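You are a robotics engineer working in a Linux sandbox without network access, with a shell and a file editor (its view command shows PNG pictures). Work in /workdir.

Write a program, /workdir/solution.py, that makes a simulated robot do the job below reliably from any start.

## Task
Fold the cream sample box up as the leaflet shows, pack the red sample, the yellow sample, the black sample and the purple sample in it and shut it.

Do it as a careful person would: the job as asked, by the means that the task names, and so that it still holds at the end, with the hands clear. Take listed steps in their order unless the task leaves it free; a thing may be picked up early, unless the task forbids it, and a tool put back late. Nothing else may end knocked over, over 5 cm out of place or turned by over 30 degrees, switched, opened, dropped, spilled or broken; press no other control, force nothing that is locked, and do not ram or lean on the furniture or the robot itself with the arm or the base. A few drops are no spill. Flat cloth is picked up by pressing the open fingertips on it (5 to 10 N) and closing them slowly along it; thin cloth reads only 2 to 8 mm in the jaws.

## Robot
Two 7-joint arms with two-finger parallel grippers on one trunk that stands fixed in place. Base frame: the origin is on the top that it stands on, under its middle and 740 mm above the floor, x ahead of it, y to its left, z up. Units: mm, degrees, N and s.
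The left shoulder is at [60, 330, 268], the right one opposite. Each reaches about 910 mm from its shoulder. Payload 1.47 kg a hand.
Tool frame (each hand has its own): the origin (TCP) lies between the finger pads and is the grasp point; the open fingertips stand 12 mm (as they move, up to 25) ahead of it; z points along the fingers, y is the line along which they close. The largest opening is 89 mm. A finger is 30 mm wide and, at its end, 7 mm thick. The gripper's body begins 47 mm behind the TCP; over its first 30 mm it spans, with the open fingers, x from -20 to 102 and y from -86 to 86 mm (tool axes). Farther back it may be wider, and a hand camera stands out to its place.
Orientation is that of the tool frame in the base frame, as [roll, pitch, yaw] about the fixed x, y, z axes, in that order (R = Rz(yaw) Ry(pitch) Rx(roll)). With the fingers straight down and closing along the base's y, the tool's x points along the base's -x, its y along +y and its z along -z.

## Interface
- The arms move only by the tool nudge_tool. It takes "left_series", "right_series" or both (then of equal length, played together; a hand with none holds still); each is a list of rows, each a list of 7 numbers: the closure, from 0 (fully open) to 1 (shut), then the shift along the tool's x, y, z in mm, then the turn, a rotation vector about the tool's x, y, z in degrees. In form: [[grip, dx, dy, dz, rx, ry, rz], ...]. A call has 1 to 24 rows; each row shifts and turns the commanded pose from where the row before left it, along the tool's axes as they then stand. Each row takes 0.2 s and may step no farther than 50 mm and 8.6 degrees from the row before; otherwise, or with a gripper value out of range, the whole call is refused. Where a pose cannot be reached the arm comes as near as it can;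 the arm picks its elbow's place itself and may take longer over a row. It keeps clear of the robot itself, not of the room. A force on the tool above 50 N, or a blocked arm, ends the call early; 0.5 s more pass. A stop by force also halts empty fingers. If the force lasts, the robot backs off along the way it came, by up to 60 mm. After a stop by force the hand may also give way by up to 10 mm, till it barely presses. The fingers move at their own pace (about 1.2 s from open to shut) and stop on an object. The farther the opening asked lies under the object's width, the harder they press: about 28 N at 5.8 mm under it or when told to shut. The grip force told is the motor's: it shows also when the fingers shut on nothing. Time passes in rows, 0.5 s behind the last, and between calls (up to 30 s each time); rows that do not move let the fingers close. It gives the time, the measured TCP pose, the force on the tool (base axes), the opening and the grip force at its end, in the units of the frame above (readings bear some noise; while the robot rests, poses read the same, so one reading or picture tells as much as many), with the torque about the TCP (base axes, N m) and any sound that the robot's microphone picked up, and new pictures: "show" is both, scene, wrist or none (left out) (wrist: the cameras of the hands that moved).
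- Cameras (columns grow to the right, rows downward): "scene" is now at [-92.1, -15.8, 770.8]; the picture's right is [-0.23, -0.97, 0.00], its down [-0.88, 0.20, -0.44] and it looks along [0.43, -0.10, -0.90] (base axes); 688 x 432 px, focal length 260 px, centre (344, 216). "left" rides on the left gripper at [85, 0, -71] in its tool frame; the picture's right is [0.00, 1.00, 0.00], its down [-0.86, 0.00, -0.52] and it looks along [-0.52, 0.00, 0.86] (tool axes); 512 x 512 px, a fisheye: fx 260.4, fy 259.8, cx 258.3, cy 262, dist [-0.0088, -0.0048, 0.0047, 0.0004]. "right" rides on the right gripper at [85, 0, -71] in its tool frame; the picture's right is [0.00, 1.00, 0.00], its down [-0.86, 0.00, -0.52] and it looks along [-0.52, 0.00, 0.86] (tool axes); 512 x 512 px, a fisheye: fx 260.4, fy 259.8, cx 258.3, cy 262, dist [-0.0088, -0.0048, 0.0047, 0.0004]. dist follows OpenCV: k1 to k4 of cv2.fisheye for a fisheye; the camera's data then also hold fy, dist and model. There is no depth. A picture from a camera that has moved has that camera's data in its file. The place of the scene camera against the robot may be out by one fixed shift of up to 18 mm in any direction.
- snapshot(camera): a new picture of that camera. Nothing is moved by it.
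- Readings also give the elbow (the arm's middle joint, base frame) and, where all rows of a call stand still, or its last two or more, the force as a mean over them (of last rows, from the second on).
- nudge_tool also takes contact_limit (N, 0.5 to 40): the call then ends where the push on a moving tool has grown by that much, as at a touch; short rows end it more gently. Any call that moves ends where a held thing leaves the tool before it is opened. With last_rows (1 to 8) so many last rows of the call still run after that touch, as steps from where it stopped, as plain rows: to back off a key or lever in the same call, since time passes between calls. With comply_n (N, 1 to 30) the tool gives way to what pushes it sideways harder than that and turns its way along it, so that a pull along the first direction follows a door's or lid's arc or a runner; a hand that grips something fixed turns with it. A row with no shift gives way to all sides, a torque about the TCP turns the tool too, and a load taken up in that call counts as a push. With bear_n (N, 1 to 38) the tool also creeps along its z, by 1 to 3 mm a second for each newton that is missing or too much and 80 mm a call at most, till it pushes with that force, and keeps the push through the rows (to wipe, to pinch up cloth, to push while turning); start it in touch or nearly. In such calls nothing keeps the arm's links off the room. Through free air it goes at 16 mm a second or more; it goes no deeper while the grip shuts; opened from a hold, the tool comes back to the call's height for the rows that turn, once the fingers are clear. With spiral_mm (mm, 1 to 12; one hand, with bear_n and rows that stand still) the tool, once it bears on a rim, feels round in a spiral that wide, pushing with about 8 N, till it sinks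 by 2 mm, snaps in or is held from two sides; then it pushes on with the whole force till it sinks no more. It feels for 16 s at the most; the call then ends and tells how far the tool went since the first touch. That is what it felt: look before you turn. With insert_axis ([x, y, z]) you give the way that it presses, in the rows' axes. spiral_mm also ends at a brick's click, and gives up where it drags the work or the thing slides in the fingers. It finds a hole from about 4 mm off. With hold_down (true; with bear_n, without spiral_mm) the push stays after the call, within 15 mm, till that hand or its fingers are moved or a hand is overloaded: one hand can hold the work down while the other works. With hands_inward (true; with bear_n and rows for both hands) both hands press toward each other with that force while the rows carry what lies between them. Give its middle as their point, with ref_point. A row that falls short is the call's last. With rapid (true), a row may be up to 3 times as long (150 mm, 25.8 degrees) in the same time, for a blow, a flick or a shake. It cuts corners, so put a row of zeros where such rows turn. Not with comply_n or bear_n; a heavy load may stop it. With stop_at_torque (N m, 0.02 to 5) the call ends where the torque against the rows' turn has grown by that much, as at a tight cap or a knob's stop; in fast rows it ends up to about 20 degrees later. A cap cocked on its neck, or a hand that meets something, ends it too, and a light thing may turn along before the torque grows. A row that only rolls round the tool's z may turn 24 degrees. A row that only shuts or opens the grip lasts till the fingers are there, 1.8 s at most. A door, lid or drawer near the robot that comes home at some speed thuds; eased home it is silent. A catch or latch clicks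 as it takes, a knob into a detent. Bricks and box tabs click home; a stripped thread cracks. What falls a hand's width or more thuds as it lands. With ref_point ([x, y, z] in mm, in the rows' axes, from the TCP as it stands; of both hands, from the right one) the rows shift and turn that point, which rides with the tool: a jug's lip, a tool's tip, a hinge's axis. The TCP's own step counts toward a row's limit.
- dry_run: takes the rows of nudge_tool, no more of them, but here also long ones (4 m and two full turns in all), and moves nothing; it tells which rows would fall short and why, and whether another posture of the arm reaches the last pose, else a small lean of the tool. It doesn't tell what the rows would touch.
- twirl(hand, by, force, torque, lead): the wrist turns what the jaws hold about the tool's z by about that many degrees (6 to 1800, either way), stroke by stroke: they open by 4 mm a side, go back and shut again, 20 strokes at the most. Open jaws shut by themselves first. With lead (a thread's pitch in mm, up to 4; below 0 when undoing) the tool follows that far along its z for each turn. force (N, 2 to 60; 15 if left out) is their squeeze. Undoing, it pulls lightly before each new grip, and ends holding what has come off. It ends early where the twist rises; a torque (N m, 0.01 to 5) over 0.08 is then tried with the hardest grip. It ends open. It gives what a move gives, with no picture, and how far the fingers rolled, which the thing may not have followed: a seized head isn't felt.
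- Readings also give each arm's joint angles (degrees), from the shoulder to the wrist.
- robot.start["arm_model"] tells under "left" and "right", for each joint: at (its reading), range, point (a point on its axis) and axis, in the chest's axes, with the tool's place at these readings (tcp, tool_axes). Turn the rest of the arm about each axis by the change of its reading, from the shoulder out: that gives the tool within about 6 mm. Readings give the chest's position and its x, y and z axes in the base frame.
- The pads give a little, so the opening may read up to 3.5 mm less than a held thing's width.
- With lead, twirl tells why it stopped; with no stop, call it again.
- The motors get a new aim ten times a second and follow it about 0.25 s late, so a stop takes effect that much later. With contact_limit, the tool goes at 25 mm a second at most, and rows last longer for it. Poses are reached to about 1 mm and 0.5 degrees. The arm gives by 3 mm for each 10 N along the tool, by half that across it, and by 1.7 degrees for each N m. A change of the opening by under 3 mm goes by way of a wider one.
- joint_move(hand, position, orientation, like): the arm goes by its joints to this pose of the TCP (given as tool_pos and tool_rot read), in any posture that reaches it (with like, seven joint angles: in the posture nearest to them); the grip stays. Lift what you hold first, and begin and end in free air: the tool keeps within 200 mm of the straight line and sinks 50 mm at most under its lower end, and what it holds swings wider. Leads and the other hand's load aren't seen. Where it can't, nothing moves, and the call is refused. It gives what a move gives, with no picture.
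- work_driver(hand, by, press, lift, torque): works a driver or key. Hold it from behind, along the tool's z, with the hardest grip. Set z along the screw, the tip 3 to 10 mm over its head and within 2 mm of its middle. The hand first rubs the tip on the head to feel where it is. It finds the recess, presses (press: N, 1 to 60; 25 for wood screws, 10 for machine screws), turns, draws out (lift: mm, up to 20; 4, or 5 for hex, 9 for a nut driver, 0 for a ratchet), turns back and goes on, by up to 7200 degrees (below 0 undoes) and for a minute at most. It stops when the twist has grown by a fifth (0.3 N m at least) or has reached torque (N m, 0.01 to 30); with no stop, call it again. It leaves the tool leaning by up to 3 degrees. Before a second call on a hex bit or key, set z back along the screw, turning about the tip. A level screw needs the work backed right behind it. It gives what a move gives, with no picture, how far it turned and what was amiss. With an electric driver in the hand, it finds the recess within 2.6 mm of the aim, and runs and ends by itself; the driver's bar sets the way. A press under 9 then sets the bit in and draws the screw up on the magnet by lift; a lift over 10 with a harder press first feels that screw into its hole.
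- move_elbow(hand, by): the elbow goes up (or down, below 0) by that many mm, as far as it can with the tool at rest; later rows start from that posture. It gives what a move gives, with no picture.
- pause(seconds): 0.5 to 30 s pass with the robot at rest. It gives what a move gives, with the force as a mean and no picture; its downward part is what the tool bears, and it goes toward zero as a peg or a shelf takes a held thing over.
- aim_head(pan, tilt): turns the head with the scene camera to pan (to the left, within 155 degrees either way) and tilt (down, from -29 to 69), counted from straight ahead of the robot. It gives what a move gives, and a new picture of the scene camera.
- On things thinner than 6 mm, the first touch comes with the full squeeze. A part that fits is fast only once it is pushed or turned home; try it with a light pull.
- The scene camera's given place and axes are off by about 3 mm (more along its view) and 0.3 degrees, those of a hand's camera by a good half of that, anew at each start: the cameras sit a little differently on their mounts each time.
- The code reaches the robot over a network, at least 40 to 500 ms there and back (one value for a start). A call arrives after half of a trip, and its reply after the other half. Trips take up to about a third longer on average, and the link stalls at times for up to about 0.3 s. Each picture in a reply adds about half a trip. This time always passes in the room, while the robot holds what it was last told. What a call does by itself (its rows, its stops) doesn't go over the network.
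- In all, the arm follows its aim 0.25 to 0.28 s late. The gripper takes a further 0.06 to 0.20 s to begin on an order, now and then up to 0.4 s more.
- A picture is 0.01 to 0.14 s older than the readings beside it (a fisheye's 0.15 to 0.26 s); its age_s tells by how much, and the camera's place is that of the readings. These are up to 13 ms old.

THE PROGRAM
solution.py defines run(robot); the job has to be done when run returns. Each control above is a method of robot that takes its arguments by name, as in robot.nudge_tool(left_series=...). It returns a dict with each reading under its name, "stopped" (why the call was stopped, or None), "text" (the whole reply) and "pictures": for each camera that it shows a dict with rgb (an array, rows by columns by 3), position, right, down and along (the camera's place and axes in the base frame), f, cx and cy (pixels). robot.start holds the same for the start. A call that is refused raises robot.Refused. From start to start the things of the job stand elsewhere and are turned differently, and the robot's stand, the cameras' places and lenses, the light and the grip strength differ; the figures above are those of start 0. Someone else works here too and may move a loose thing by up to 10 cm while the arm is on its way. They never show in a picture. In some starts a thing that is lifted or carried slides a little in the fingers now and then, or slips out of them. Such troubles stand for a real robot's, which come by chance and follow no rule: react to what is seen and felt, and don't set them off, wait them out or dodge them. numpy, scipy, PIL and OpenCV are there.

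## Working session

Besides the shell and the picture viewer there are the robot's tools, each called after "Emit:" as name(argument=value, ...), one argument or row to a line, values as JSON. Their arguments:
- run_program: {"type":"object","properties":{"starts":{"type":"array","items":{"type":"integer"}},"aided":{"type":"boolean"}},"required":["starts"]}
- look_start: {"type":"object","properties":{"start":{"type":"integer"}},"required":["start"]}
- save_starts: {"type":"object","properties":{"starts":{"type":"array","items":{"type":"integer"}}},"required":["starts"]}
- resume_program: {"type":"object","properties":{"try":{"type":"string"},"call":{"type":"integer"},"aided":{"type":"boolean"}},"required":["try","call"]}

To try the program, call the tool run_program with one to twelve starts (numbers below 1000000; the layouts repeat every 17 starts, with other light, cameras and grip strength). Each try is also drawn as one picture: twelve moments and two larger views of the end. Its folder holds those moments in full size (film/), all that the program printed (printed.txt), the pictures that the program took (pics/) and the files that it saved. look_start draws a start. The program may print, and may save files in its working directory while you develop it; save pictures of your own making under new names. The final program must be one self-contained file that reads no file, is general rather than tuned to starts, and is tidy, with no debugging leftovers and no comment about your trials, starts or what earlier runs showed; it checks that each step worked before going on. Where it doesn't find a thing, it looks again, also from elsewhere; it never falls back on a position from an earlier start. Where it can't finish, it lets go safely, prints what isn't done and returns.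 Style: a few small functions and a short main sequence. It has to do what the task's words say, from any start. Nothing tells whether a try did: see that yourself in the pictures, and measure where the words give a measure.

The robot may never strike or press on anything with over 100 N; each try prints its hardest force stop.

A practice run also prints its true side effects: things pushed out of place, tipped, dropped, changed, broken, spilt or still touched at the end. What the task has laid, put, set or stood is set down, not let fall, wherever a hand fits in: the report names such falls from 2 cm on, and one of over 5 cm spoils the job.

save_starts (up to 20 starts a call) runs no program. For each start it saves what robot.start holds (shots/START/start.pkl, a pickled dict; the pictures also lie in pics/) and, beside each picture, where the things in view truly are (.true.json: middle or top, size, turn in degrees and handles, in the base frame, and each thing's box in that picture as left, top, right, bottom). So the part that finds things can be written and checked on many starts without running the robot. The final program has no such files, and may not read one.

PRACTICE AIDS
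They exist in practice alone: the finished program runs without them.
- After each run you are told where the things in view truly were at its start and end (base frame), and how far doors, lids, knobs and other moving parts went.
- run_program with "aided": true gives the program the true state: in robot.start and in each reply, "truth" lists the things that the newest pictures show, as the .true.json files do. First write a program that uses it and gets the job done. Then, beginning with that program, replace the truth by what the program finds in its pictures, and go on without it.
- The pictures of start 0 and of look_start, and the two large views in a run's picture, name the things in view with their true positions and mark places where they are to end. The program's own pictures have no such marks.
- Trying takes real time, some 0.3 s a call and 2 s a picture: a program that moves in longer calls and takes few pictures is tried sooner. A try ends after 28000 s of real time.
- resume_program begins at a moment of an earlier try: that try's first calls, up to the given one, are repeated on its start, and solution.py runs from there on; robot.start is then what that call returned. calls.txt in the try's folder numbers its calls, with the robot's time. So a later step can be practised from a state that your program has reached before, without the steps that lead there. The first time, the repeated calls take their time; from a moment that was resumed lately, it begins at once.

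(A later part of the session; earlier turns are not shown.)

```bash
cd /workdir; cat src/a_geometry.py src/b_vision.py; cat /tmp/v1.py; cat dev/data.py dev/util.py
```

```text
"""Folds the cream sample box, packs the four samples in it and shuts it.

Lengths are mm and angles degrees. The box frame lies under the middle of the base panel,
with x to the right, y toward the lid and z up.
"""
import itertools

import cv2
import numpy as np
from scipy.spatial.transform import Rotation

X, Y, Z = np.eye(3)
HANDS = ('left', 'right')


# ---------------------------------------------------------------- geometry

def unit(v):
    return np.asarray(v, float) / np.linalg.norm(v)


def cs(angle):
    return np.array([np.cos(np.radians(angle)), np.sin(np.radians(angle))])


def wrap(angle):
    return (angle + 180) % 360 - 180


def pose(rotation, position):
    m = np.eye(4)
    m[:3, :3], m[:3, 3] = rotation, position
    return m


def turn(axis, angle):
    return cv2.Rodrigues(np.radians(angle) * np.asarray(axis, float))[0]


def placed(place):
    """The frame of a place (x, y, yaw) on the table."""
    return pose(turn(Z, place[2]), [place[0], place[1], 0])


def carry(m, points):
    return np.asarray(points) @ m[:3, :3].T + m[:3, 3]


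def shifted(m, by):
    return pose(m[:3, :3], m[:3, 3] + by)


def axes(along, across):
    z = unit(along)
    x = unit(across - z * np.dot(across, z))
    return np.column_stack([x, np.cross(z, x), z])


def project(cam, points):
    x, y, z = ((points - cam['position']) @ np.array([cam['right'], cam['down'], cam['along']]).T).T
    if cam.get('model') == 'fisheye':
        r = np.hypot(x, y) + 1e-9
        a = np.minimum(np.arctan2(r, z), 1.5)
        scale = a * np.polyval([*cam['dist'][::-1], 1], a * a) / r
    else:
        scale = 1 / np.maximum(z, 1e-3)
    return np.column_stack([cam['cx'] + cam['f'] * x * scale, cam['cy'] + cam.get('fy', cam['f']) * y * scale])


def shadow(eye, points, height=0.0):
    """Where the rays from the eye through the points meet a level plane."""
    rays = points - eye
    return (eye + rays * ((height - eye[2]) / np.minimum(rays[..., 2:], -1e-3)))[..., :2]


# ---------------------------------------------------------------- the blank

def both_halves(half):
    return half + [(-x, y) for x, y in half[::-1]]


def blank():
    """name: (parent, point on the hinge, direction away from the hinge, outline), lying flat."""
    panels = {
        'base': (None, (0, 0), Y, both_halves([(86.5, -66.5), (86.5, 66.5)])),
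        'front wall': ('base', (0, -66.5), -Y, both_halves([(87, -111.5), (87, -66.5)])),
        'wall top': ('front wall', (0, -111.5), -Y, both_halves([(83, -118.3), (83, -111.5)])),
        'inner wall': ('wall top', (0, -118.3), -Y, both_halves([(80.3, -162), (83, -118.3)])),
        'back wall': ('base', (0, 66.5), Y, both_halves([(87, 66.5), (87, 111.6)])),
        'lid': ('back wall', (0, 111.6), Y, both_halves([(82, 111.6), (82, 234.1)])),
        'flap': ('lid', (0, 234.1), Y, both_halves([(77, 234.1), (66, 271.6)])),
    }
    for s in (1, -1):
        for name, parent, hinge, out, outline in (
                ('side', 'base', (86.5, 0), s * X, [(86.5, -64), (131.3, -64), (131.3, 64), (86.5, 64)]),
                ('front ear', ('side', s), (110, -63.2), -Y,
                 [(89, -122.2), (119.5, -122.2), (129.7, -102), (129.7, -63.2), (89, -63.2)]),
                ('back ear', ('side', s), (110, 63.2), Y,
                 [(89, 63.2), (129.7, 63.2), (129.7, 97), (119.5, 117.2), (89, 117.2)]),
                ('wing', 'lid', (82, 180), s * X,
                 [(82, 119.5), (94, 124), (106, 137), (119.5, 160), (119.5, 215.5), (82, 230)])):
            panels[name, s] = (parent, (s * hinge[0], hinge[1]), out, [(s * x, y) for x, y in outline][::s])
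    return {name: (parent, np.array([*hinge, 1.5]), out, np.array([(x, y, 1.5) for x, y in outline]))
            for name, (parent, hinge, out, outline) in panels.items()}


PANELS = blank()


def panel_frames(place, folds):
    frames = {None: placed(place)}
    for name, (parent, hinge, out, _) in PANELS.items():
        r = turn((out[1], -out[0], 0), folds.get(name, 0))
        frames[name] = frames[parent] @ pose(r, hinge - r @ hinge)
    return frames


def outlines(place, folds):
    frames = panel_frames(place, folds)
    return [carry(frames[name], panel[3]) for name, panel in PANELS.items()]


def rim_marks(outline):
    """Evenly spread points on an outline, with the direction of the edge at each."""
    marks = []
    for a, b in zip(outline, np.roll(outline, -1, 0)):
        n = int(np.linalg.norm(b - a) / 6)
        marks += [(a + (b - a) * k / n, unit(b - a)) for k in range(1, n)]
    return np.array(marks).transpose(1, 0, 2)


RIMS = {name: rim_marks(panel[3]) for name, panel in PANELS.items()}


# ---------------------------------------------------------------- seeing

CARD_TINT = np.array([0.215, -0.05])    # log(R/G), log(B/G) of the card less those of the table
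CELL, MAP_CORNER, MAP_SHAPE = 3.0, np.array([-250.0, -750.0]), (500, 350)
MAP_POINTS = np.array([(*(MAP_CORNER + CELL * np.array(c[::-1])), 0) for c in np.ndindex(*MAP_SHAPE)])


def sample(image, pixels):
    pixels = pixels.astype(np.float32)
    return cv2.remap(image, pixels[..., 0], pixels[..., 1], cv2.INTER_LINEAR)


def table_tint(tint, usable):
    """The table's tint in a picture: the common green that has the card's tint beside it."""
    counts, edges, _ = np.histogram2d(*tint[usable].T, bins=np.arange(-0.6, 0.4, 0.01))
    counts = cv2.GaussianBlur(counts, (0, 0), 1)
    beside = np.roll(counts, tuple(-np.round(CARD_TINT / 0.01).astype(int)), (0, 1))
    return edges[list(np.unravel_index(np.argmax(counts * (beside + 1)), counts.shape))] + 0.005


class View:
    """One picture, sorted into card, table and the rest."""

    def __init__(self, cam, table=None):
        self.cam, self.eye = cam, np.asarray(cam['position'], float)
        rgb = cam['rgb'].astype(np.float32)
        logs = np.log(cv2.GaussianBlur(rgb, (0, 0), 0.9) + 1)
        self.grey, light = cv2.GaussianBlur(rgb[..., :2].mean(2), (0, 0), 0.6), logs[..., 1]
        tint, usable = logs[..., [0, 2]] - logs[..., [1]], (light > 2.6) & (rgb.max(2) < 253)
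        self.table_tint = table_tint(tint, usable) if table is None else table
        self.tint = tint - self.table_tint.astype(np.float32)
        table = usable & (np.linalg.norm(self.tint, axis=2) < 0.06)
        self.light = light - (np.median(light[table]) if table.any() else 4.4)
        card = usable & (np.linalg.norm(self.tint - CARD_TINT, axis=2) < 0.06) & (self.light > -0.7)
        self.card, self.table = card.astype(np.float32), table.astype(np.float32)
        self.map_pixels = project(cam, MAP_POINTS).reshape(*MAP_SHAPE, 2)
        self.evidence = sample(self.card - self.table, self.map_pixels)

    def stencil(self, shapes, corner, size):
        """The shapes as this picture would show them on the table: 1 within, -1 close around."""
        within = np.zeros((size, size), np.uint8)
        for shape in shapes:
            cells = (shadow(self.eye, shape) - corner) / CELL
            cv2.fillConvexPoly(within, np.round(16 * np.clip(cells, -999, 999)).astype(np.int32), 1, shift=4)
        return 2 * within.astype(np.float32) - cv2.dilate(within, np.ones((13, 13), np.uint8))

    def matches(self, place, folds, reach):
        """How well the box fits when shifted from the place by each number of cells within reach."""
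        half, pad = 120, 120 + reach
        col, row = np.round((place[:2] - MAP_CORNER) / CELL).astype(int)
        stencil = self.stencil(outlines(place, folds), MAP_CORNER + CELL * np.array([col - half, row - half]), 2 * half + 1)
        window = cv2.getRectSubPix(self.evidence, (2 * pad + 1,) * 2, (float(col), float(row)))
        return cv2.matchTemplate(window, stencil, cv2.TM_CCORR)

    def rim(self, frames):
        """Per panel, the rim marks of its near face that have no card behind or before them."""
        shapes = [shadow(self.eye, carry(frames[name], p[3])).astype(np.float32) for name, p in PANELS.items()]
        found = {}
        for name, (points, tangents) in RIMS.items():
            m = frames[name]
            facing = unit(self.eye - carry(m, points.mean(0))) @ m[:3, 2]
            if abs(facing) < 0.2:
                continue
            points = points + 1.5 * np.sign(facing) * Z
            beyond = shadow(self.eye, carry(m, points + np.cross(tangents, Z) * 5 / abs(facing)))
            free = np.ones(len(points), bool)
            for shape in shapes:
                to, edge = beyond[:, None] - shape, np.roll(shape, -1, 0) - shape
                side = edge[:, 0] * to[..., 1] - edge[:, 1] * to[..., 0]
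                free &= (side.min(1) < 0) & (side.max(1) > 0)
            found[name] = points[free], tangents[free]
        return found

    def edges(self, pixels, normals, reach):
        """How far along each normal the card ends, or nan where no such edge shows."""
        steps = np.arange(-reach - 6, reach + 6.1, 0.5)
        lines = pixels[:, None] + normals[:, None] * steps[:, None]
        grey, card, light = (sample(image, lines) for image in (self.grey, self.card, self.light))
        at = lambda a, k: a[:, 12 + k:len(steps) - 12 + k]
        drop = (at(grey, -2) - at(grey, 2)) / (at(grey, -6) + 5)
        gate = (at(card, -6) > 0.5) & (at(card, 10) < 0.5) & (at(light, 10) > -0.75) & (drop > 0.1)
        best = np.argmax(drop * gate * np.exp(-(at(steps[None], 0) / (1.5 * reach)) ** 2), 1)
        rows, k = np.arange(len(best)), np.clip(best, 1, drop.shape[1] - 2)
        a, b, c = drop[rows, k - 1], drop[rows, k], drop[rows, k + 1]
        fine = np.clip((a - c) / np.minimum(2 * (a - 2 * b + c), -1e-6), -1, 1)
        return np.where(gate[rows, best], steps[12 + k] + 0.5 * fine, np.nan)


def search_box(views, place, folds, reach, turns):
    """The best rough place of the box within reach (mm) and the given turns."""
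    cells, best = int(reach / CELL), (-np.inf, None)
    for by in turns:
        trial = place + by * Z
        scores = sum(view.matches(trial, folds, cells) for view in views)
        row, col = np.unravel_index(np.argmax(scores), scores.shape)
        best = max(best, (scores.max(), tuple(trial + CELL * np.array([col - cells, row - cells, 0]))))
    return np.array(best[1])


def search_fold(views, place, folds, name, angles):
    """The angle of one crease that best fits the pictures; of near equals, the expected one."""
    def score(angle):
        fit = sum(view.matches(place, {**folds, name: angle}, 0)[0, 0] for view in views)
        return fit - 0.3 * abs(angle - folds.get(name, 0))
    return max(angles, key=score)


def fit_box(views, place, folds, loose, reaches=(10, 6, 3, 2, 2)):
    """Refines the place, and the creases named in loose (name: doubt), on the card's edges.

    Gives the place, the folds and the number of edge marks that agree."""
    names = list(loose)
    guess = np.array([*place, *(folds.get(name, 0) for name in names)], float)
    doubt = np.array([30, 30, 10, *loose.values()], float)
    state, agreeing = guess.copy(), 0

    def frames_at(s):
        return panel_frames(s[:3], {**folds, **dict(zip(names, s[3:]))})

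    for reach in reaches:
        frames = [frames_at(state + step) for step in np.vstack([0 * state, 0.1 * np.eye(len(state))])]
        slopes, misses = [], []
        for view in views:
            rim = view.rim(frames[0])

            def pixels(f, ahead=0, out=0):
                return project(view.cam, np.vstack([carry(f[name], p + ahead * t + out * np.cross(t, Z))
                                                    for name, (p, t) in rim.items()]))
            here = pixels(frames[0])
            normals = (pixels(frames[0], ahead=1) - here)[:, ::-1] * [1, -1]
            normals *= np.sign(((pixels(frames[0], out=1) - here) * normals).sum(1))[:, None]
            normals /= np.linalg.norm(normals, axis=1)[:, None] + 1e-9
            misses.append(view.edges(here, normals, reach))
            slopes.append(np.column_stack([10 * ((pixels(f) - here) * normals).sum(1) for f in frames[1:]]))
        misses, slopes = np.concatenate(misses), np.vstack(slopes)
        misses, slopes = misses[np.isfinite(misses)], slopes[np.isfinite(misses)]
        step = 0 * state
        for _ in range(5):
            weights = 0.1 / (1 + ((misses - slopes @ step) / max(1.2, reach / 3)) ** 2)
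            step = np.linalg.solve((slopes.T * weights) @ slopes + np.diag(doubt ** -2),
                                   (slopes.T * weights) @ misses + (guess - state) / doubt ** 2)
        state, agreeing = state + step, int((abs(misses - slopes @ step) < 1.5).sum())
    return state[:3], {**folds, **dict(zip(names, state[3:]))}, agreeing
import sys,time;sys.path.insert(0,'/workdir/dev')
from data import *
exec(open('/workdir/src/a_geometry.py').read()+open('/workdir/src/b_vision.py').read())
def true(tr):
    b=tr['cream sample box'];return np.array([*b['centre'][:2],b['yaw']])
for i,s,tr in shots():
    t=time.time();V={c:View(s['pictures'][c]) for c in('scene','left','right')};t1=time.time()
    p=search_box([V['scene']],np.array([250.,0,0]),{},300,range(0,360,6));t2=time.time()
    p,_,n=fit_box([V['scene']],p,{},{});e=p-true(tr);e[2]=wrap(e[2]);o=[]
    for c in HANDS:
        q,_,m=fit_box([V[c]],true(tr)+[4,-4,1],{},{});o+=[(q-true(tr)).round(1),m]
    print(i,V['scene'].table_tint.round(2),e.round(1),n,*o,round(t1-t,2),round(t2-t1,2),round(time.time()-t2,2))
for d in kept('071*/k0[2345]*'):
    if 'cream sample box' not in d['tr']: continue
    v=View(d['pic']);q,_,m=fit_box([v],true(d['tr'])+[4,-4,1],{},{});print(d['file'][18:],v.table_tint.round(2),(q-true(d['tr'])).round(1),m)
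import pickle,glob,json,numpy as np
def shots():
    for i in range(17):
        s=pickle.load(open(f'/workdir/shots/{i}/start.pkl','rb'));tr={}
        for c in('scene','left','right'):
            for t in json.load(open(f'/workdir/shots/{i}/pics/000_{c}.true.json'))['things']: tr[t['name']]=t
        yield i,s,tr
def kept(pat):
    for f in sorted(glob.glob(f'/workdir/runs/{pat}')):
        d=pickle.load(open(f,'rb'));d['file']=f;d['tr']={t['name']:t for t in d['truth']};yield d
from lib0 import *
import json,glob
from PIL import Image
def load(path):
    c=json.load(open(path.replace('.png','.json'))); c={k:(np.array(v) if isinstance(v,list) else v) for k,v in c.items()}
    c['rgb']=np.array(Image.open(path).convert('RGB')); return c
def tri(obs):
    A=np.zeros((3,3));b=np.zeros(3)
    for cam,uv in obs:
        v=rays(cam,uv)[0];M=np.eye(3)-np.outer(v,v);A+=M;b+=M@cam['position']
    return np.linalg.solve(A,b)
def ortho(cam,o,ex,ey,w,h,s=1.0):
    u,v=np.meshgrid(np.arange(int(w*s))/s,np.arange(int(h*s))/s)
    P=np.asarray(o)+u.reshape(-1,1)*ex+v.reshape(-1,1)*ey
    uv=project(cam,P).astype(np.float32).reshape(u.shape+(2,))
    return cv2.remap(cam['rgb'],uv[...,0],uv[...,1],cv2.INTER_CUBIC)
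def sheet(ims,cols,out):
    ims=[Image.fromarray(i) if isinstance(i,np.ndarray) else (Image.open(i) if isinstance(i,str) else i) for i in ims]
    w=max(i.width for i in ims);h=max(i.height for i in ims)
    W=Image.new('RGB',(w*cols,h*((len(ims)+cols-1)//cols)))
    for k,i in enumerate(ims): W.paste(i,((k%cols)*w,(k//cols)*h))
    W.save(out)
```

```bash
cd /workdir/dev; cat lib0.py lib1.py lib2.py exp.py
```

```text
import numpy as np, cv2, time
from scipy.spatial.transform import Rotation as Rot

def rpy2R(rpy): return Rot.from_euler('xyz', rpy, degrees=True).as_matrix()
def R2rpy(R): return Rot.from_matrix(R).as_euler('xyz', degrees=True).tolist()
def unit(v):
    v=np.asarray(v,float); return v/np.linalg.norm(v)
def frame(z,x):
    z=unit(z); x=unit(np.asarray(x,float)-z*np.dot(x,z)); return np.column_stack([x,np.cross(z,x),z])
def project(cam,P):
    P=np.atleast_2d(np.asarray(P,float))-np.asarray(cam['position'])
    x,y,z=P@np.asarray(cam['right']),P@np.asarray(cam['down']),P@np.asarray(cam['along'])
    if cam.get('model')=='fisheye':
        r=np.hypot(x,y); th=np.arctan2(r,z); k=cam['dist']
        d=th*(1+k[0]*th**2+k[1]*th**4+k[2]*th**6+k[3]*th**8)/np.maximum(r,1e-9)
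        return np.column_stack([cam['cx']+cam['f']*x*d,cam['cy']+cam['fy']*y*d])
    return np.column_stack([cam['cx']+cam['f']*x/z,cam['cy']+cam['f']*y/z])
def rays(cam,uv):
    uv=np.atleast_2d(np.asarray(uv,float))
    a=(uv[:,0]-cam['cx'])/cam['f']; b=(uv[:,1]-cam['cy'])/cam.get('fy',cam['f'])
    if cam.get('model')=='fisheye':
        d=np.hypot(a,b); th=d.copy(); k=cam['dist']
        for _ in range(6): th=d/(1+k[0]*th**2+k[1]*th**4+k[2]*th**6+k[3]*th**8)
        s=np.sin(th)/np.maximum(d,1e-9); v=np.column_stack([a*s,b*s,np.cos(th)])
    else: v=np.column_stack([a,b,np.ones_like(a)])
    v=v@np.array([cam['right'],cam['down'],cam['along']])
    return v/np.linalg.norm(v,axis=1)[:,None]
def on_plane(cam,uv,z=0):
    v=rays(cam,uv); p=np.asarray(cam['position'],float)
    return p+v*((z-p[2])/v[:,2])[:,None]

def T(R,p):
    M=np.eye(4);M[:3,:3]=R;M[:3,3]=p;return M
def RZ(a): return Rot.from_euler('z',a,degrees=True).as_matrix()
def RX(a): return Rot.from_euler('x',a,degrees=True).as_matrix()
def RY(a): return Rot.from_euler('y',a,degrees=True).as_matrix()
def tipz(g):
    a=np.radians(40.15-48.7*g); return 12+55*np.cos(a)-42.04
def gap_of(g):
    return 2*(9+55*np.sin(np.radians(40.15-48.7*g)))
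class Rig:
    def __init__(s,robot):
        s.robot=robot;s.r=robot.start
        s.grip={h:float(np.clip(1-s.r[h+'_finger_gap']/89,0,1)) for h in('left','right')}
        for h in s.grip:
            if s.grip[h]>0.97:s.grip[h]=1.0
            if s.grip[h]<0.03:s.grip[h]=0.0
        s.cmd={h:s.pose(h) for h in('left','right')}
    def pose(s,h): return T(rpy2R(s.r[h+'_tool_rot']),s.r[h+'_tool_pos'])
    def force(s,h): return np.array(s.r[h+'_force'])
    def rows(s,h,path,step,turn):
        cur=s.cmd[h];out=[];g=s.grip[h]
        for item in path:
            M,g1=(item if isinstance(item,tuple) else (item,g))
            if M is None:M=cur
            rv=Rot.from_matrix(cur[:3,:3].T@M[:3,:3]).as_rotvec();d=M[:3,3]-cur[:3,3]
            n=max(1,int(np.ceil(max(np.linalg.norm(d)/step,np.degrees(np.linalg.norm(rv))/turn)-1e-6)))
            for k in range(n):
                out.append([float(g+(g1-g)*(k+1)/n)]+(cur[:3,:3].T@d/n).tolist()+np.degrees(rv/n).tolist())
                cur=T(cur[:3,:3]@Rot.from_rotvec(rv/n).as_matrix(),cur[:3,3]+d/n)
            g=g1
        return out,cur,g
    def go(s,left=None,right=None,step=40,turn=8,**kw):
        rows={};end={}
        for h,p in(('left',left),('right',right)):
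            if p is not None:
                rows[h],end[h],s.grip[h]=s.rows(h,p if isinstance(p,list) else [p],step,turn)
        n=max(len(v) for v in rows.values())
        for h,v in rows.items(): v+= [[v[-1][0]]+[0]*6]*(n-len(v))
        for i in range(0,n,24):
            s.r=s.robot.nudge_tool(**{h+'_series':v[i:i+24] for h,v in rows.items()},**kw)
            if s.r['stopped']:break
        for h in rows: s.cmd[h]=s.pose(h) if (s.r['stopped'] or 'bear_n' in kw or np.linalg.norm(s.force(h))<2.0) else end[h]
        if s.r['stopped'] and 'passed its limit' in s.r['stopped']: raise RuntimeError(s.r['stopped'])
        return s.r['stopped']
    def jump(s,h,M,like=None):
        kw={} if like is None else {'like':list(like)}
        s.r=s.robot.joint_move(hand=h,position=M[:3,3].tolist(),orientation=R2rpy(M[:3,:3]),**kw);s.cmd[h]=M.copy()
    def snap(s,c):
        r=s.robot.snapshot(camera=c);s.truth=r.get('truth');return r['pictures'][c]
    def angles(s,tr=None):
        tr=tr or s.truth
        return {t['name'][17:] or 'box':(t['now'] if 'now' in t else (t['centre'],t['yaw'],t['tilt'])) for t in tr if t['name'].startswith('cream') and 'centre' in t}
    def say(s,h,B=np.eye(4),tag=''):
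        M=np.linalg.inv(B)@s.pose(h);C=np.linalg.inv(B)@s.cmd[h]
        print(tag,h[0],'t',s.r['time'],'p',M[:3,3].round(1),'err',(M-C)[:3,3].round(1),'F',(B[:3,:3].T@s.force(h)).round(1),'gap',s.r[h+'_finger_gap'],s.r['stopped'] or '')
def box_truth(tr):
    t={x['name']:x for x in tr}['cream sample box'];return T(RZ(t['yaw']),t['centre'][:2]+[0])

class Kin:
    def __init__(s,start,h):
        m=start['arm_model'][h];c=np.array(start['chest position'])
        s.at=np.array(m['at']);s.lim=np.array(m['range']);s.pt=np.array(m['point'])+c
        s.ax=np.array([unit(a) for a in m['axis']]);s.M=T(frame(m['tool_axes'][2],m['tool_axes'][0]),np.array(m['tcp'])+c)
        s.K=[np.array([[0,-a[2],a[1]],[a[2],0,-a[0]],[-a[1],a[0],0]]) for a in s.ax]
        s.sign=1 if h=='right' else -1
    def fk(s,q):
        R=np.eye(3);p=np.zeros(3);P=[];A=[]
        for i,d in enumerate(np.radians(q-s.at)):
            P.append(R@s.pt[i]+p);A.append(R@s.ax[i]);K=s.K[i]
            Ri=np.eye(3)+np.sin(d)*K+(1-np.cos(d))*K@K
            p=p+R@(s.pt[i]-Ri@s.pt[i]);R=R@Ri
        return T(R,p)@s.M,np.array(P),np.array(A)
    def ik(s,M,q,ref=None,n=60):
        q=np.array(q,float)
        for it in range(n):
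            F,P,A=s.fk(q)
            e=np.r_[(M[:3,3]-F[:3,3])/300,Rot.from_matrix(M[:3,:3]@F[:3,:3].T).as_rotvec()]
            J=np.vstack([np.cross(A,F[:3,3]-P).T/300,A.T]);Ji=J.T@np.linalg.inv(J@J.T+1e-3*np.eye(6))
            dq=Ji@e
            if it<n-10: dq+=(np.eye(7)-Ji@J)@np.radians(np.array([0,0,-q[2],0,0,0,0]))*0.3
            q=np.clip(q+np.degrees(dq*min(1,0.4/max(np.abs(dq).max(),1e-9))),s.lim[:,0]+3,s.lim[:,1]-3)
        return q,np.linalg.norm(e)*300
    def natural(s,M):
        d=M[:3,3]-M[:3,2]*250-s.pt[0];a=np.degrees(np.arctan2(d[1],d[0]))*s.ax[0][2]
        sols=[s.ik(M,[a,10,0,130,0,50,j]) for j in(0,-110,110)]
        return min(sols,key=lambda t:t[1]*10+abs(t[0][6])*0.05+abs(t[0][4])*0.1)

np.set_printoptions(suppress=True,linewidth=150)
class Exp(Rig):
    def __init__(s,robot,B=None):
        super().__init__(Logged(robot));s.K=None;s.B=B
        s.K={h:Kin(robot.start if 'arm_model' in robot.start else MODEL,h) for h in('left','right')}
    def keep(s,c,tag=''):
        import pickle
        p=s.snap(c);s.nk=getattr(s,'nk',0)+1
        pickle.dump(dict(pic=p,cam=c,truth=s.truth,tag=tag,pose={h:s.pose(h) for h in('left','right')},gap={h:s.r[h+'_finger_gap'] for h in('left','right')},q={h:s.r[h+'_joint angles'] for h in('left','right')}),open(f'k{s.nk:02d}_{c}.pkl','wb'))
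    def P(s,p,z=(0,0,-1),x=(0,1,0),tip=23.5,off=(0,0)):
        R=frame(z,x);return s.B@T(R,np.array(p)-R@np.array([off[0],off[1],tip]))
    def nat(s,h,M):
        q,e=s.K[h].natural(M);s.jump(h,M,q)
        if e>1 or s.r['stopped']:print('JUMP',q.round(),e,s.r['stopped'])
    def st(s,h,tag='',keys=None,cam=None):
        M=np.linalg.inv(s.B)@s.pose(h);C=np.linalg.inv(s.B)@s.cmd[h]
        a=''
        if cam: s.snap(cam);a=s.angles()
        elif s.r.get('truth'): a=s.angles(s.r['truth'])
        if a and keys is not None: a=' '.join(f"{''.join(w[0] for w in k.split())}={v}" for k,v in sorted(a.items()) if any(x in k for x in keys))
        st=s.r['stopped'] or ''
        snd=[l for l in s.r['text'].split('\n') if 'sound' in l or 'click' in l]
        print(tag,h[0],(M[:3,3]+M[:3,2]*23.5).round(1),'e',(M-C)[:3,3].round(1),'F',(s.B[:3,:3].T@s.force(h)).round(1),a,st[:90],*snd)
    def hold(s,h,n):
        s.go(**{h:[s.cmd[h]]*3},bear_n=n,hold_down=True)
    def find(s,tr=None):
        tr=tr or s.r.get('truth') or s.truth
        L={'left side':(-86.5,0),'right side':(86.5,0),'front wall':(0,-66.5),'back wall':(0,66.5)}
        t={x['name']:x for x in tr};b=t['cream sample box'];a=[];w=[]
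        for k,v in L.items():
            if 'cream sample box '+k in t: a.append(v);w.append(t['cream sample box '+k]['pivot'][:2])
        a.append((0,0));w.append(b['centre'][:2]);a=np.array(a,float);w=np.array(w,float)
        yaw=b['yaw']
        if len(a)>3:
            A=a-a.mean(0);W=w-w.mean(0);yaw=np.degrees(np.arctan2((A[:,0]*W[:,1]-A[:,1]*W[:,0]).sum(),(A*W).sum()))
        R=RZ(yaw);s.B=T(R,np.r_[w.mean(0)-R[:2,:2]@a.mean(0),0]);return s.B
    def A(s,tag='',cam='scene'):
        s.snap(cam);a=s.angles();b=a.pop('box',None)
        print(tag,b,' '.join(f"{''.join(w[0] for w in k.split())}={v:.0f}" for k,v in sorted(a.items()) if abs(v)>0.9))

class Logged:
    def __init__(s,robot):
        s._r=robot;s.start=robot.start;s.Refused=robot.Refused;s._f=open('log.txt','w');s._n=0
    def __getattr__(s,name):
        def call(**kw):
            s._n+=1
            short={k:(len(v) if k.endswith('series') else v) for k,v in kw.items()}
            try: r=getattr(s._r,name)(**kw)
            except s.Refused as e:
                s._f.write(f'#{s._n} {name} {short} REFUSED {e}\n');s._f.flush();raise
            s._f.write(f'#{s._n} {name} {short} t={r.get("time")} STOP={r.get("stopped")}\n')
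            if name!='snapshot':
                for h in('left','right'):
                    if h+'_tool_pos' in r: s._f.write(f"    {h[0]} {r[h+'_tool_pos']} {r[h+'_tool_rot']} F{r[h+'_force']} g{r[h+'_finger_gap']} q{r[h+'_joint angles']}\n")
                for l in r['text'].split('\n'):
                    if l.strip() and not l.startswith(('left_','right_','time','chest','head')): s._f.write('    | '+l[:400]+'\n')
            s._f.flush();return r
        return call
```

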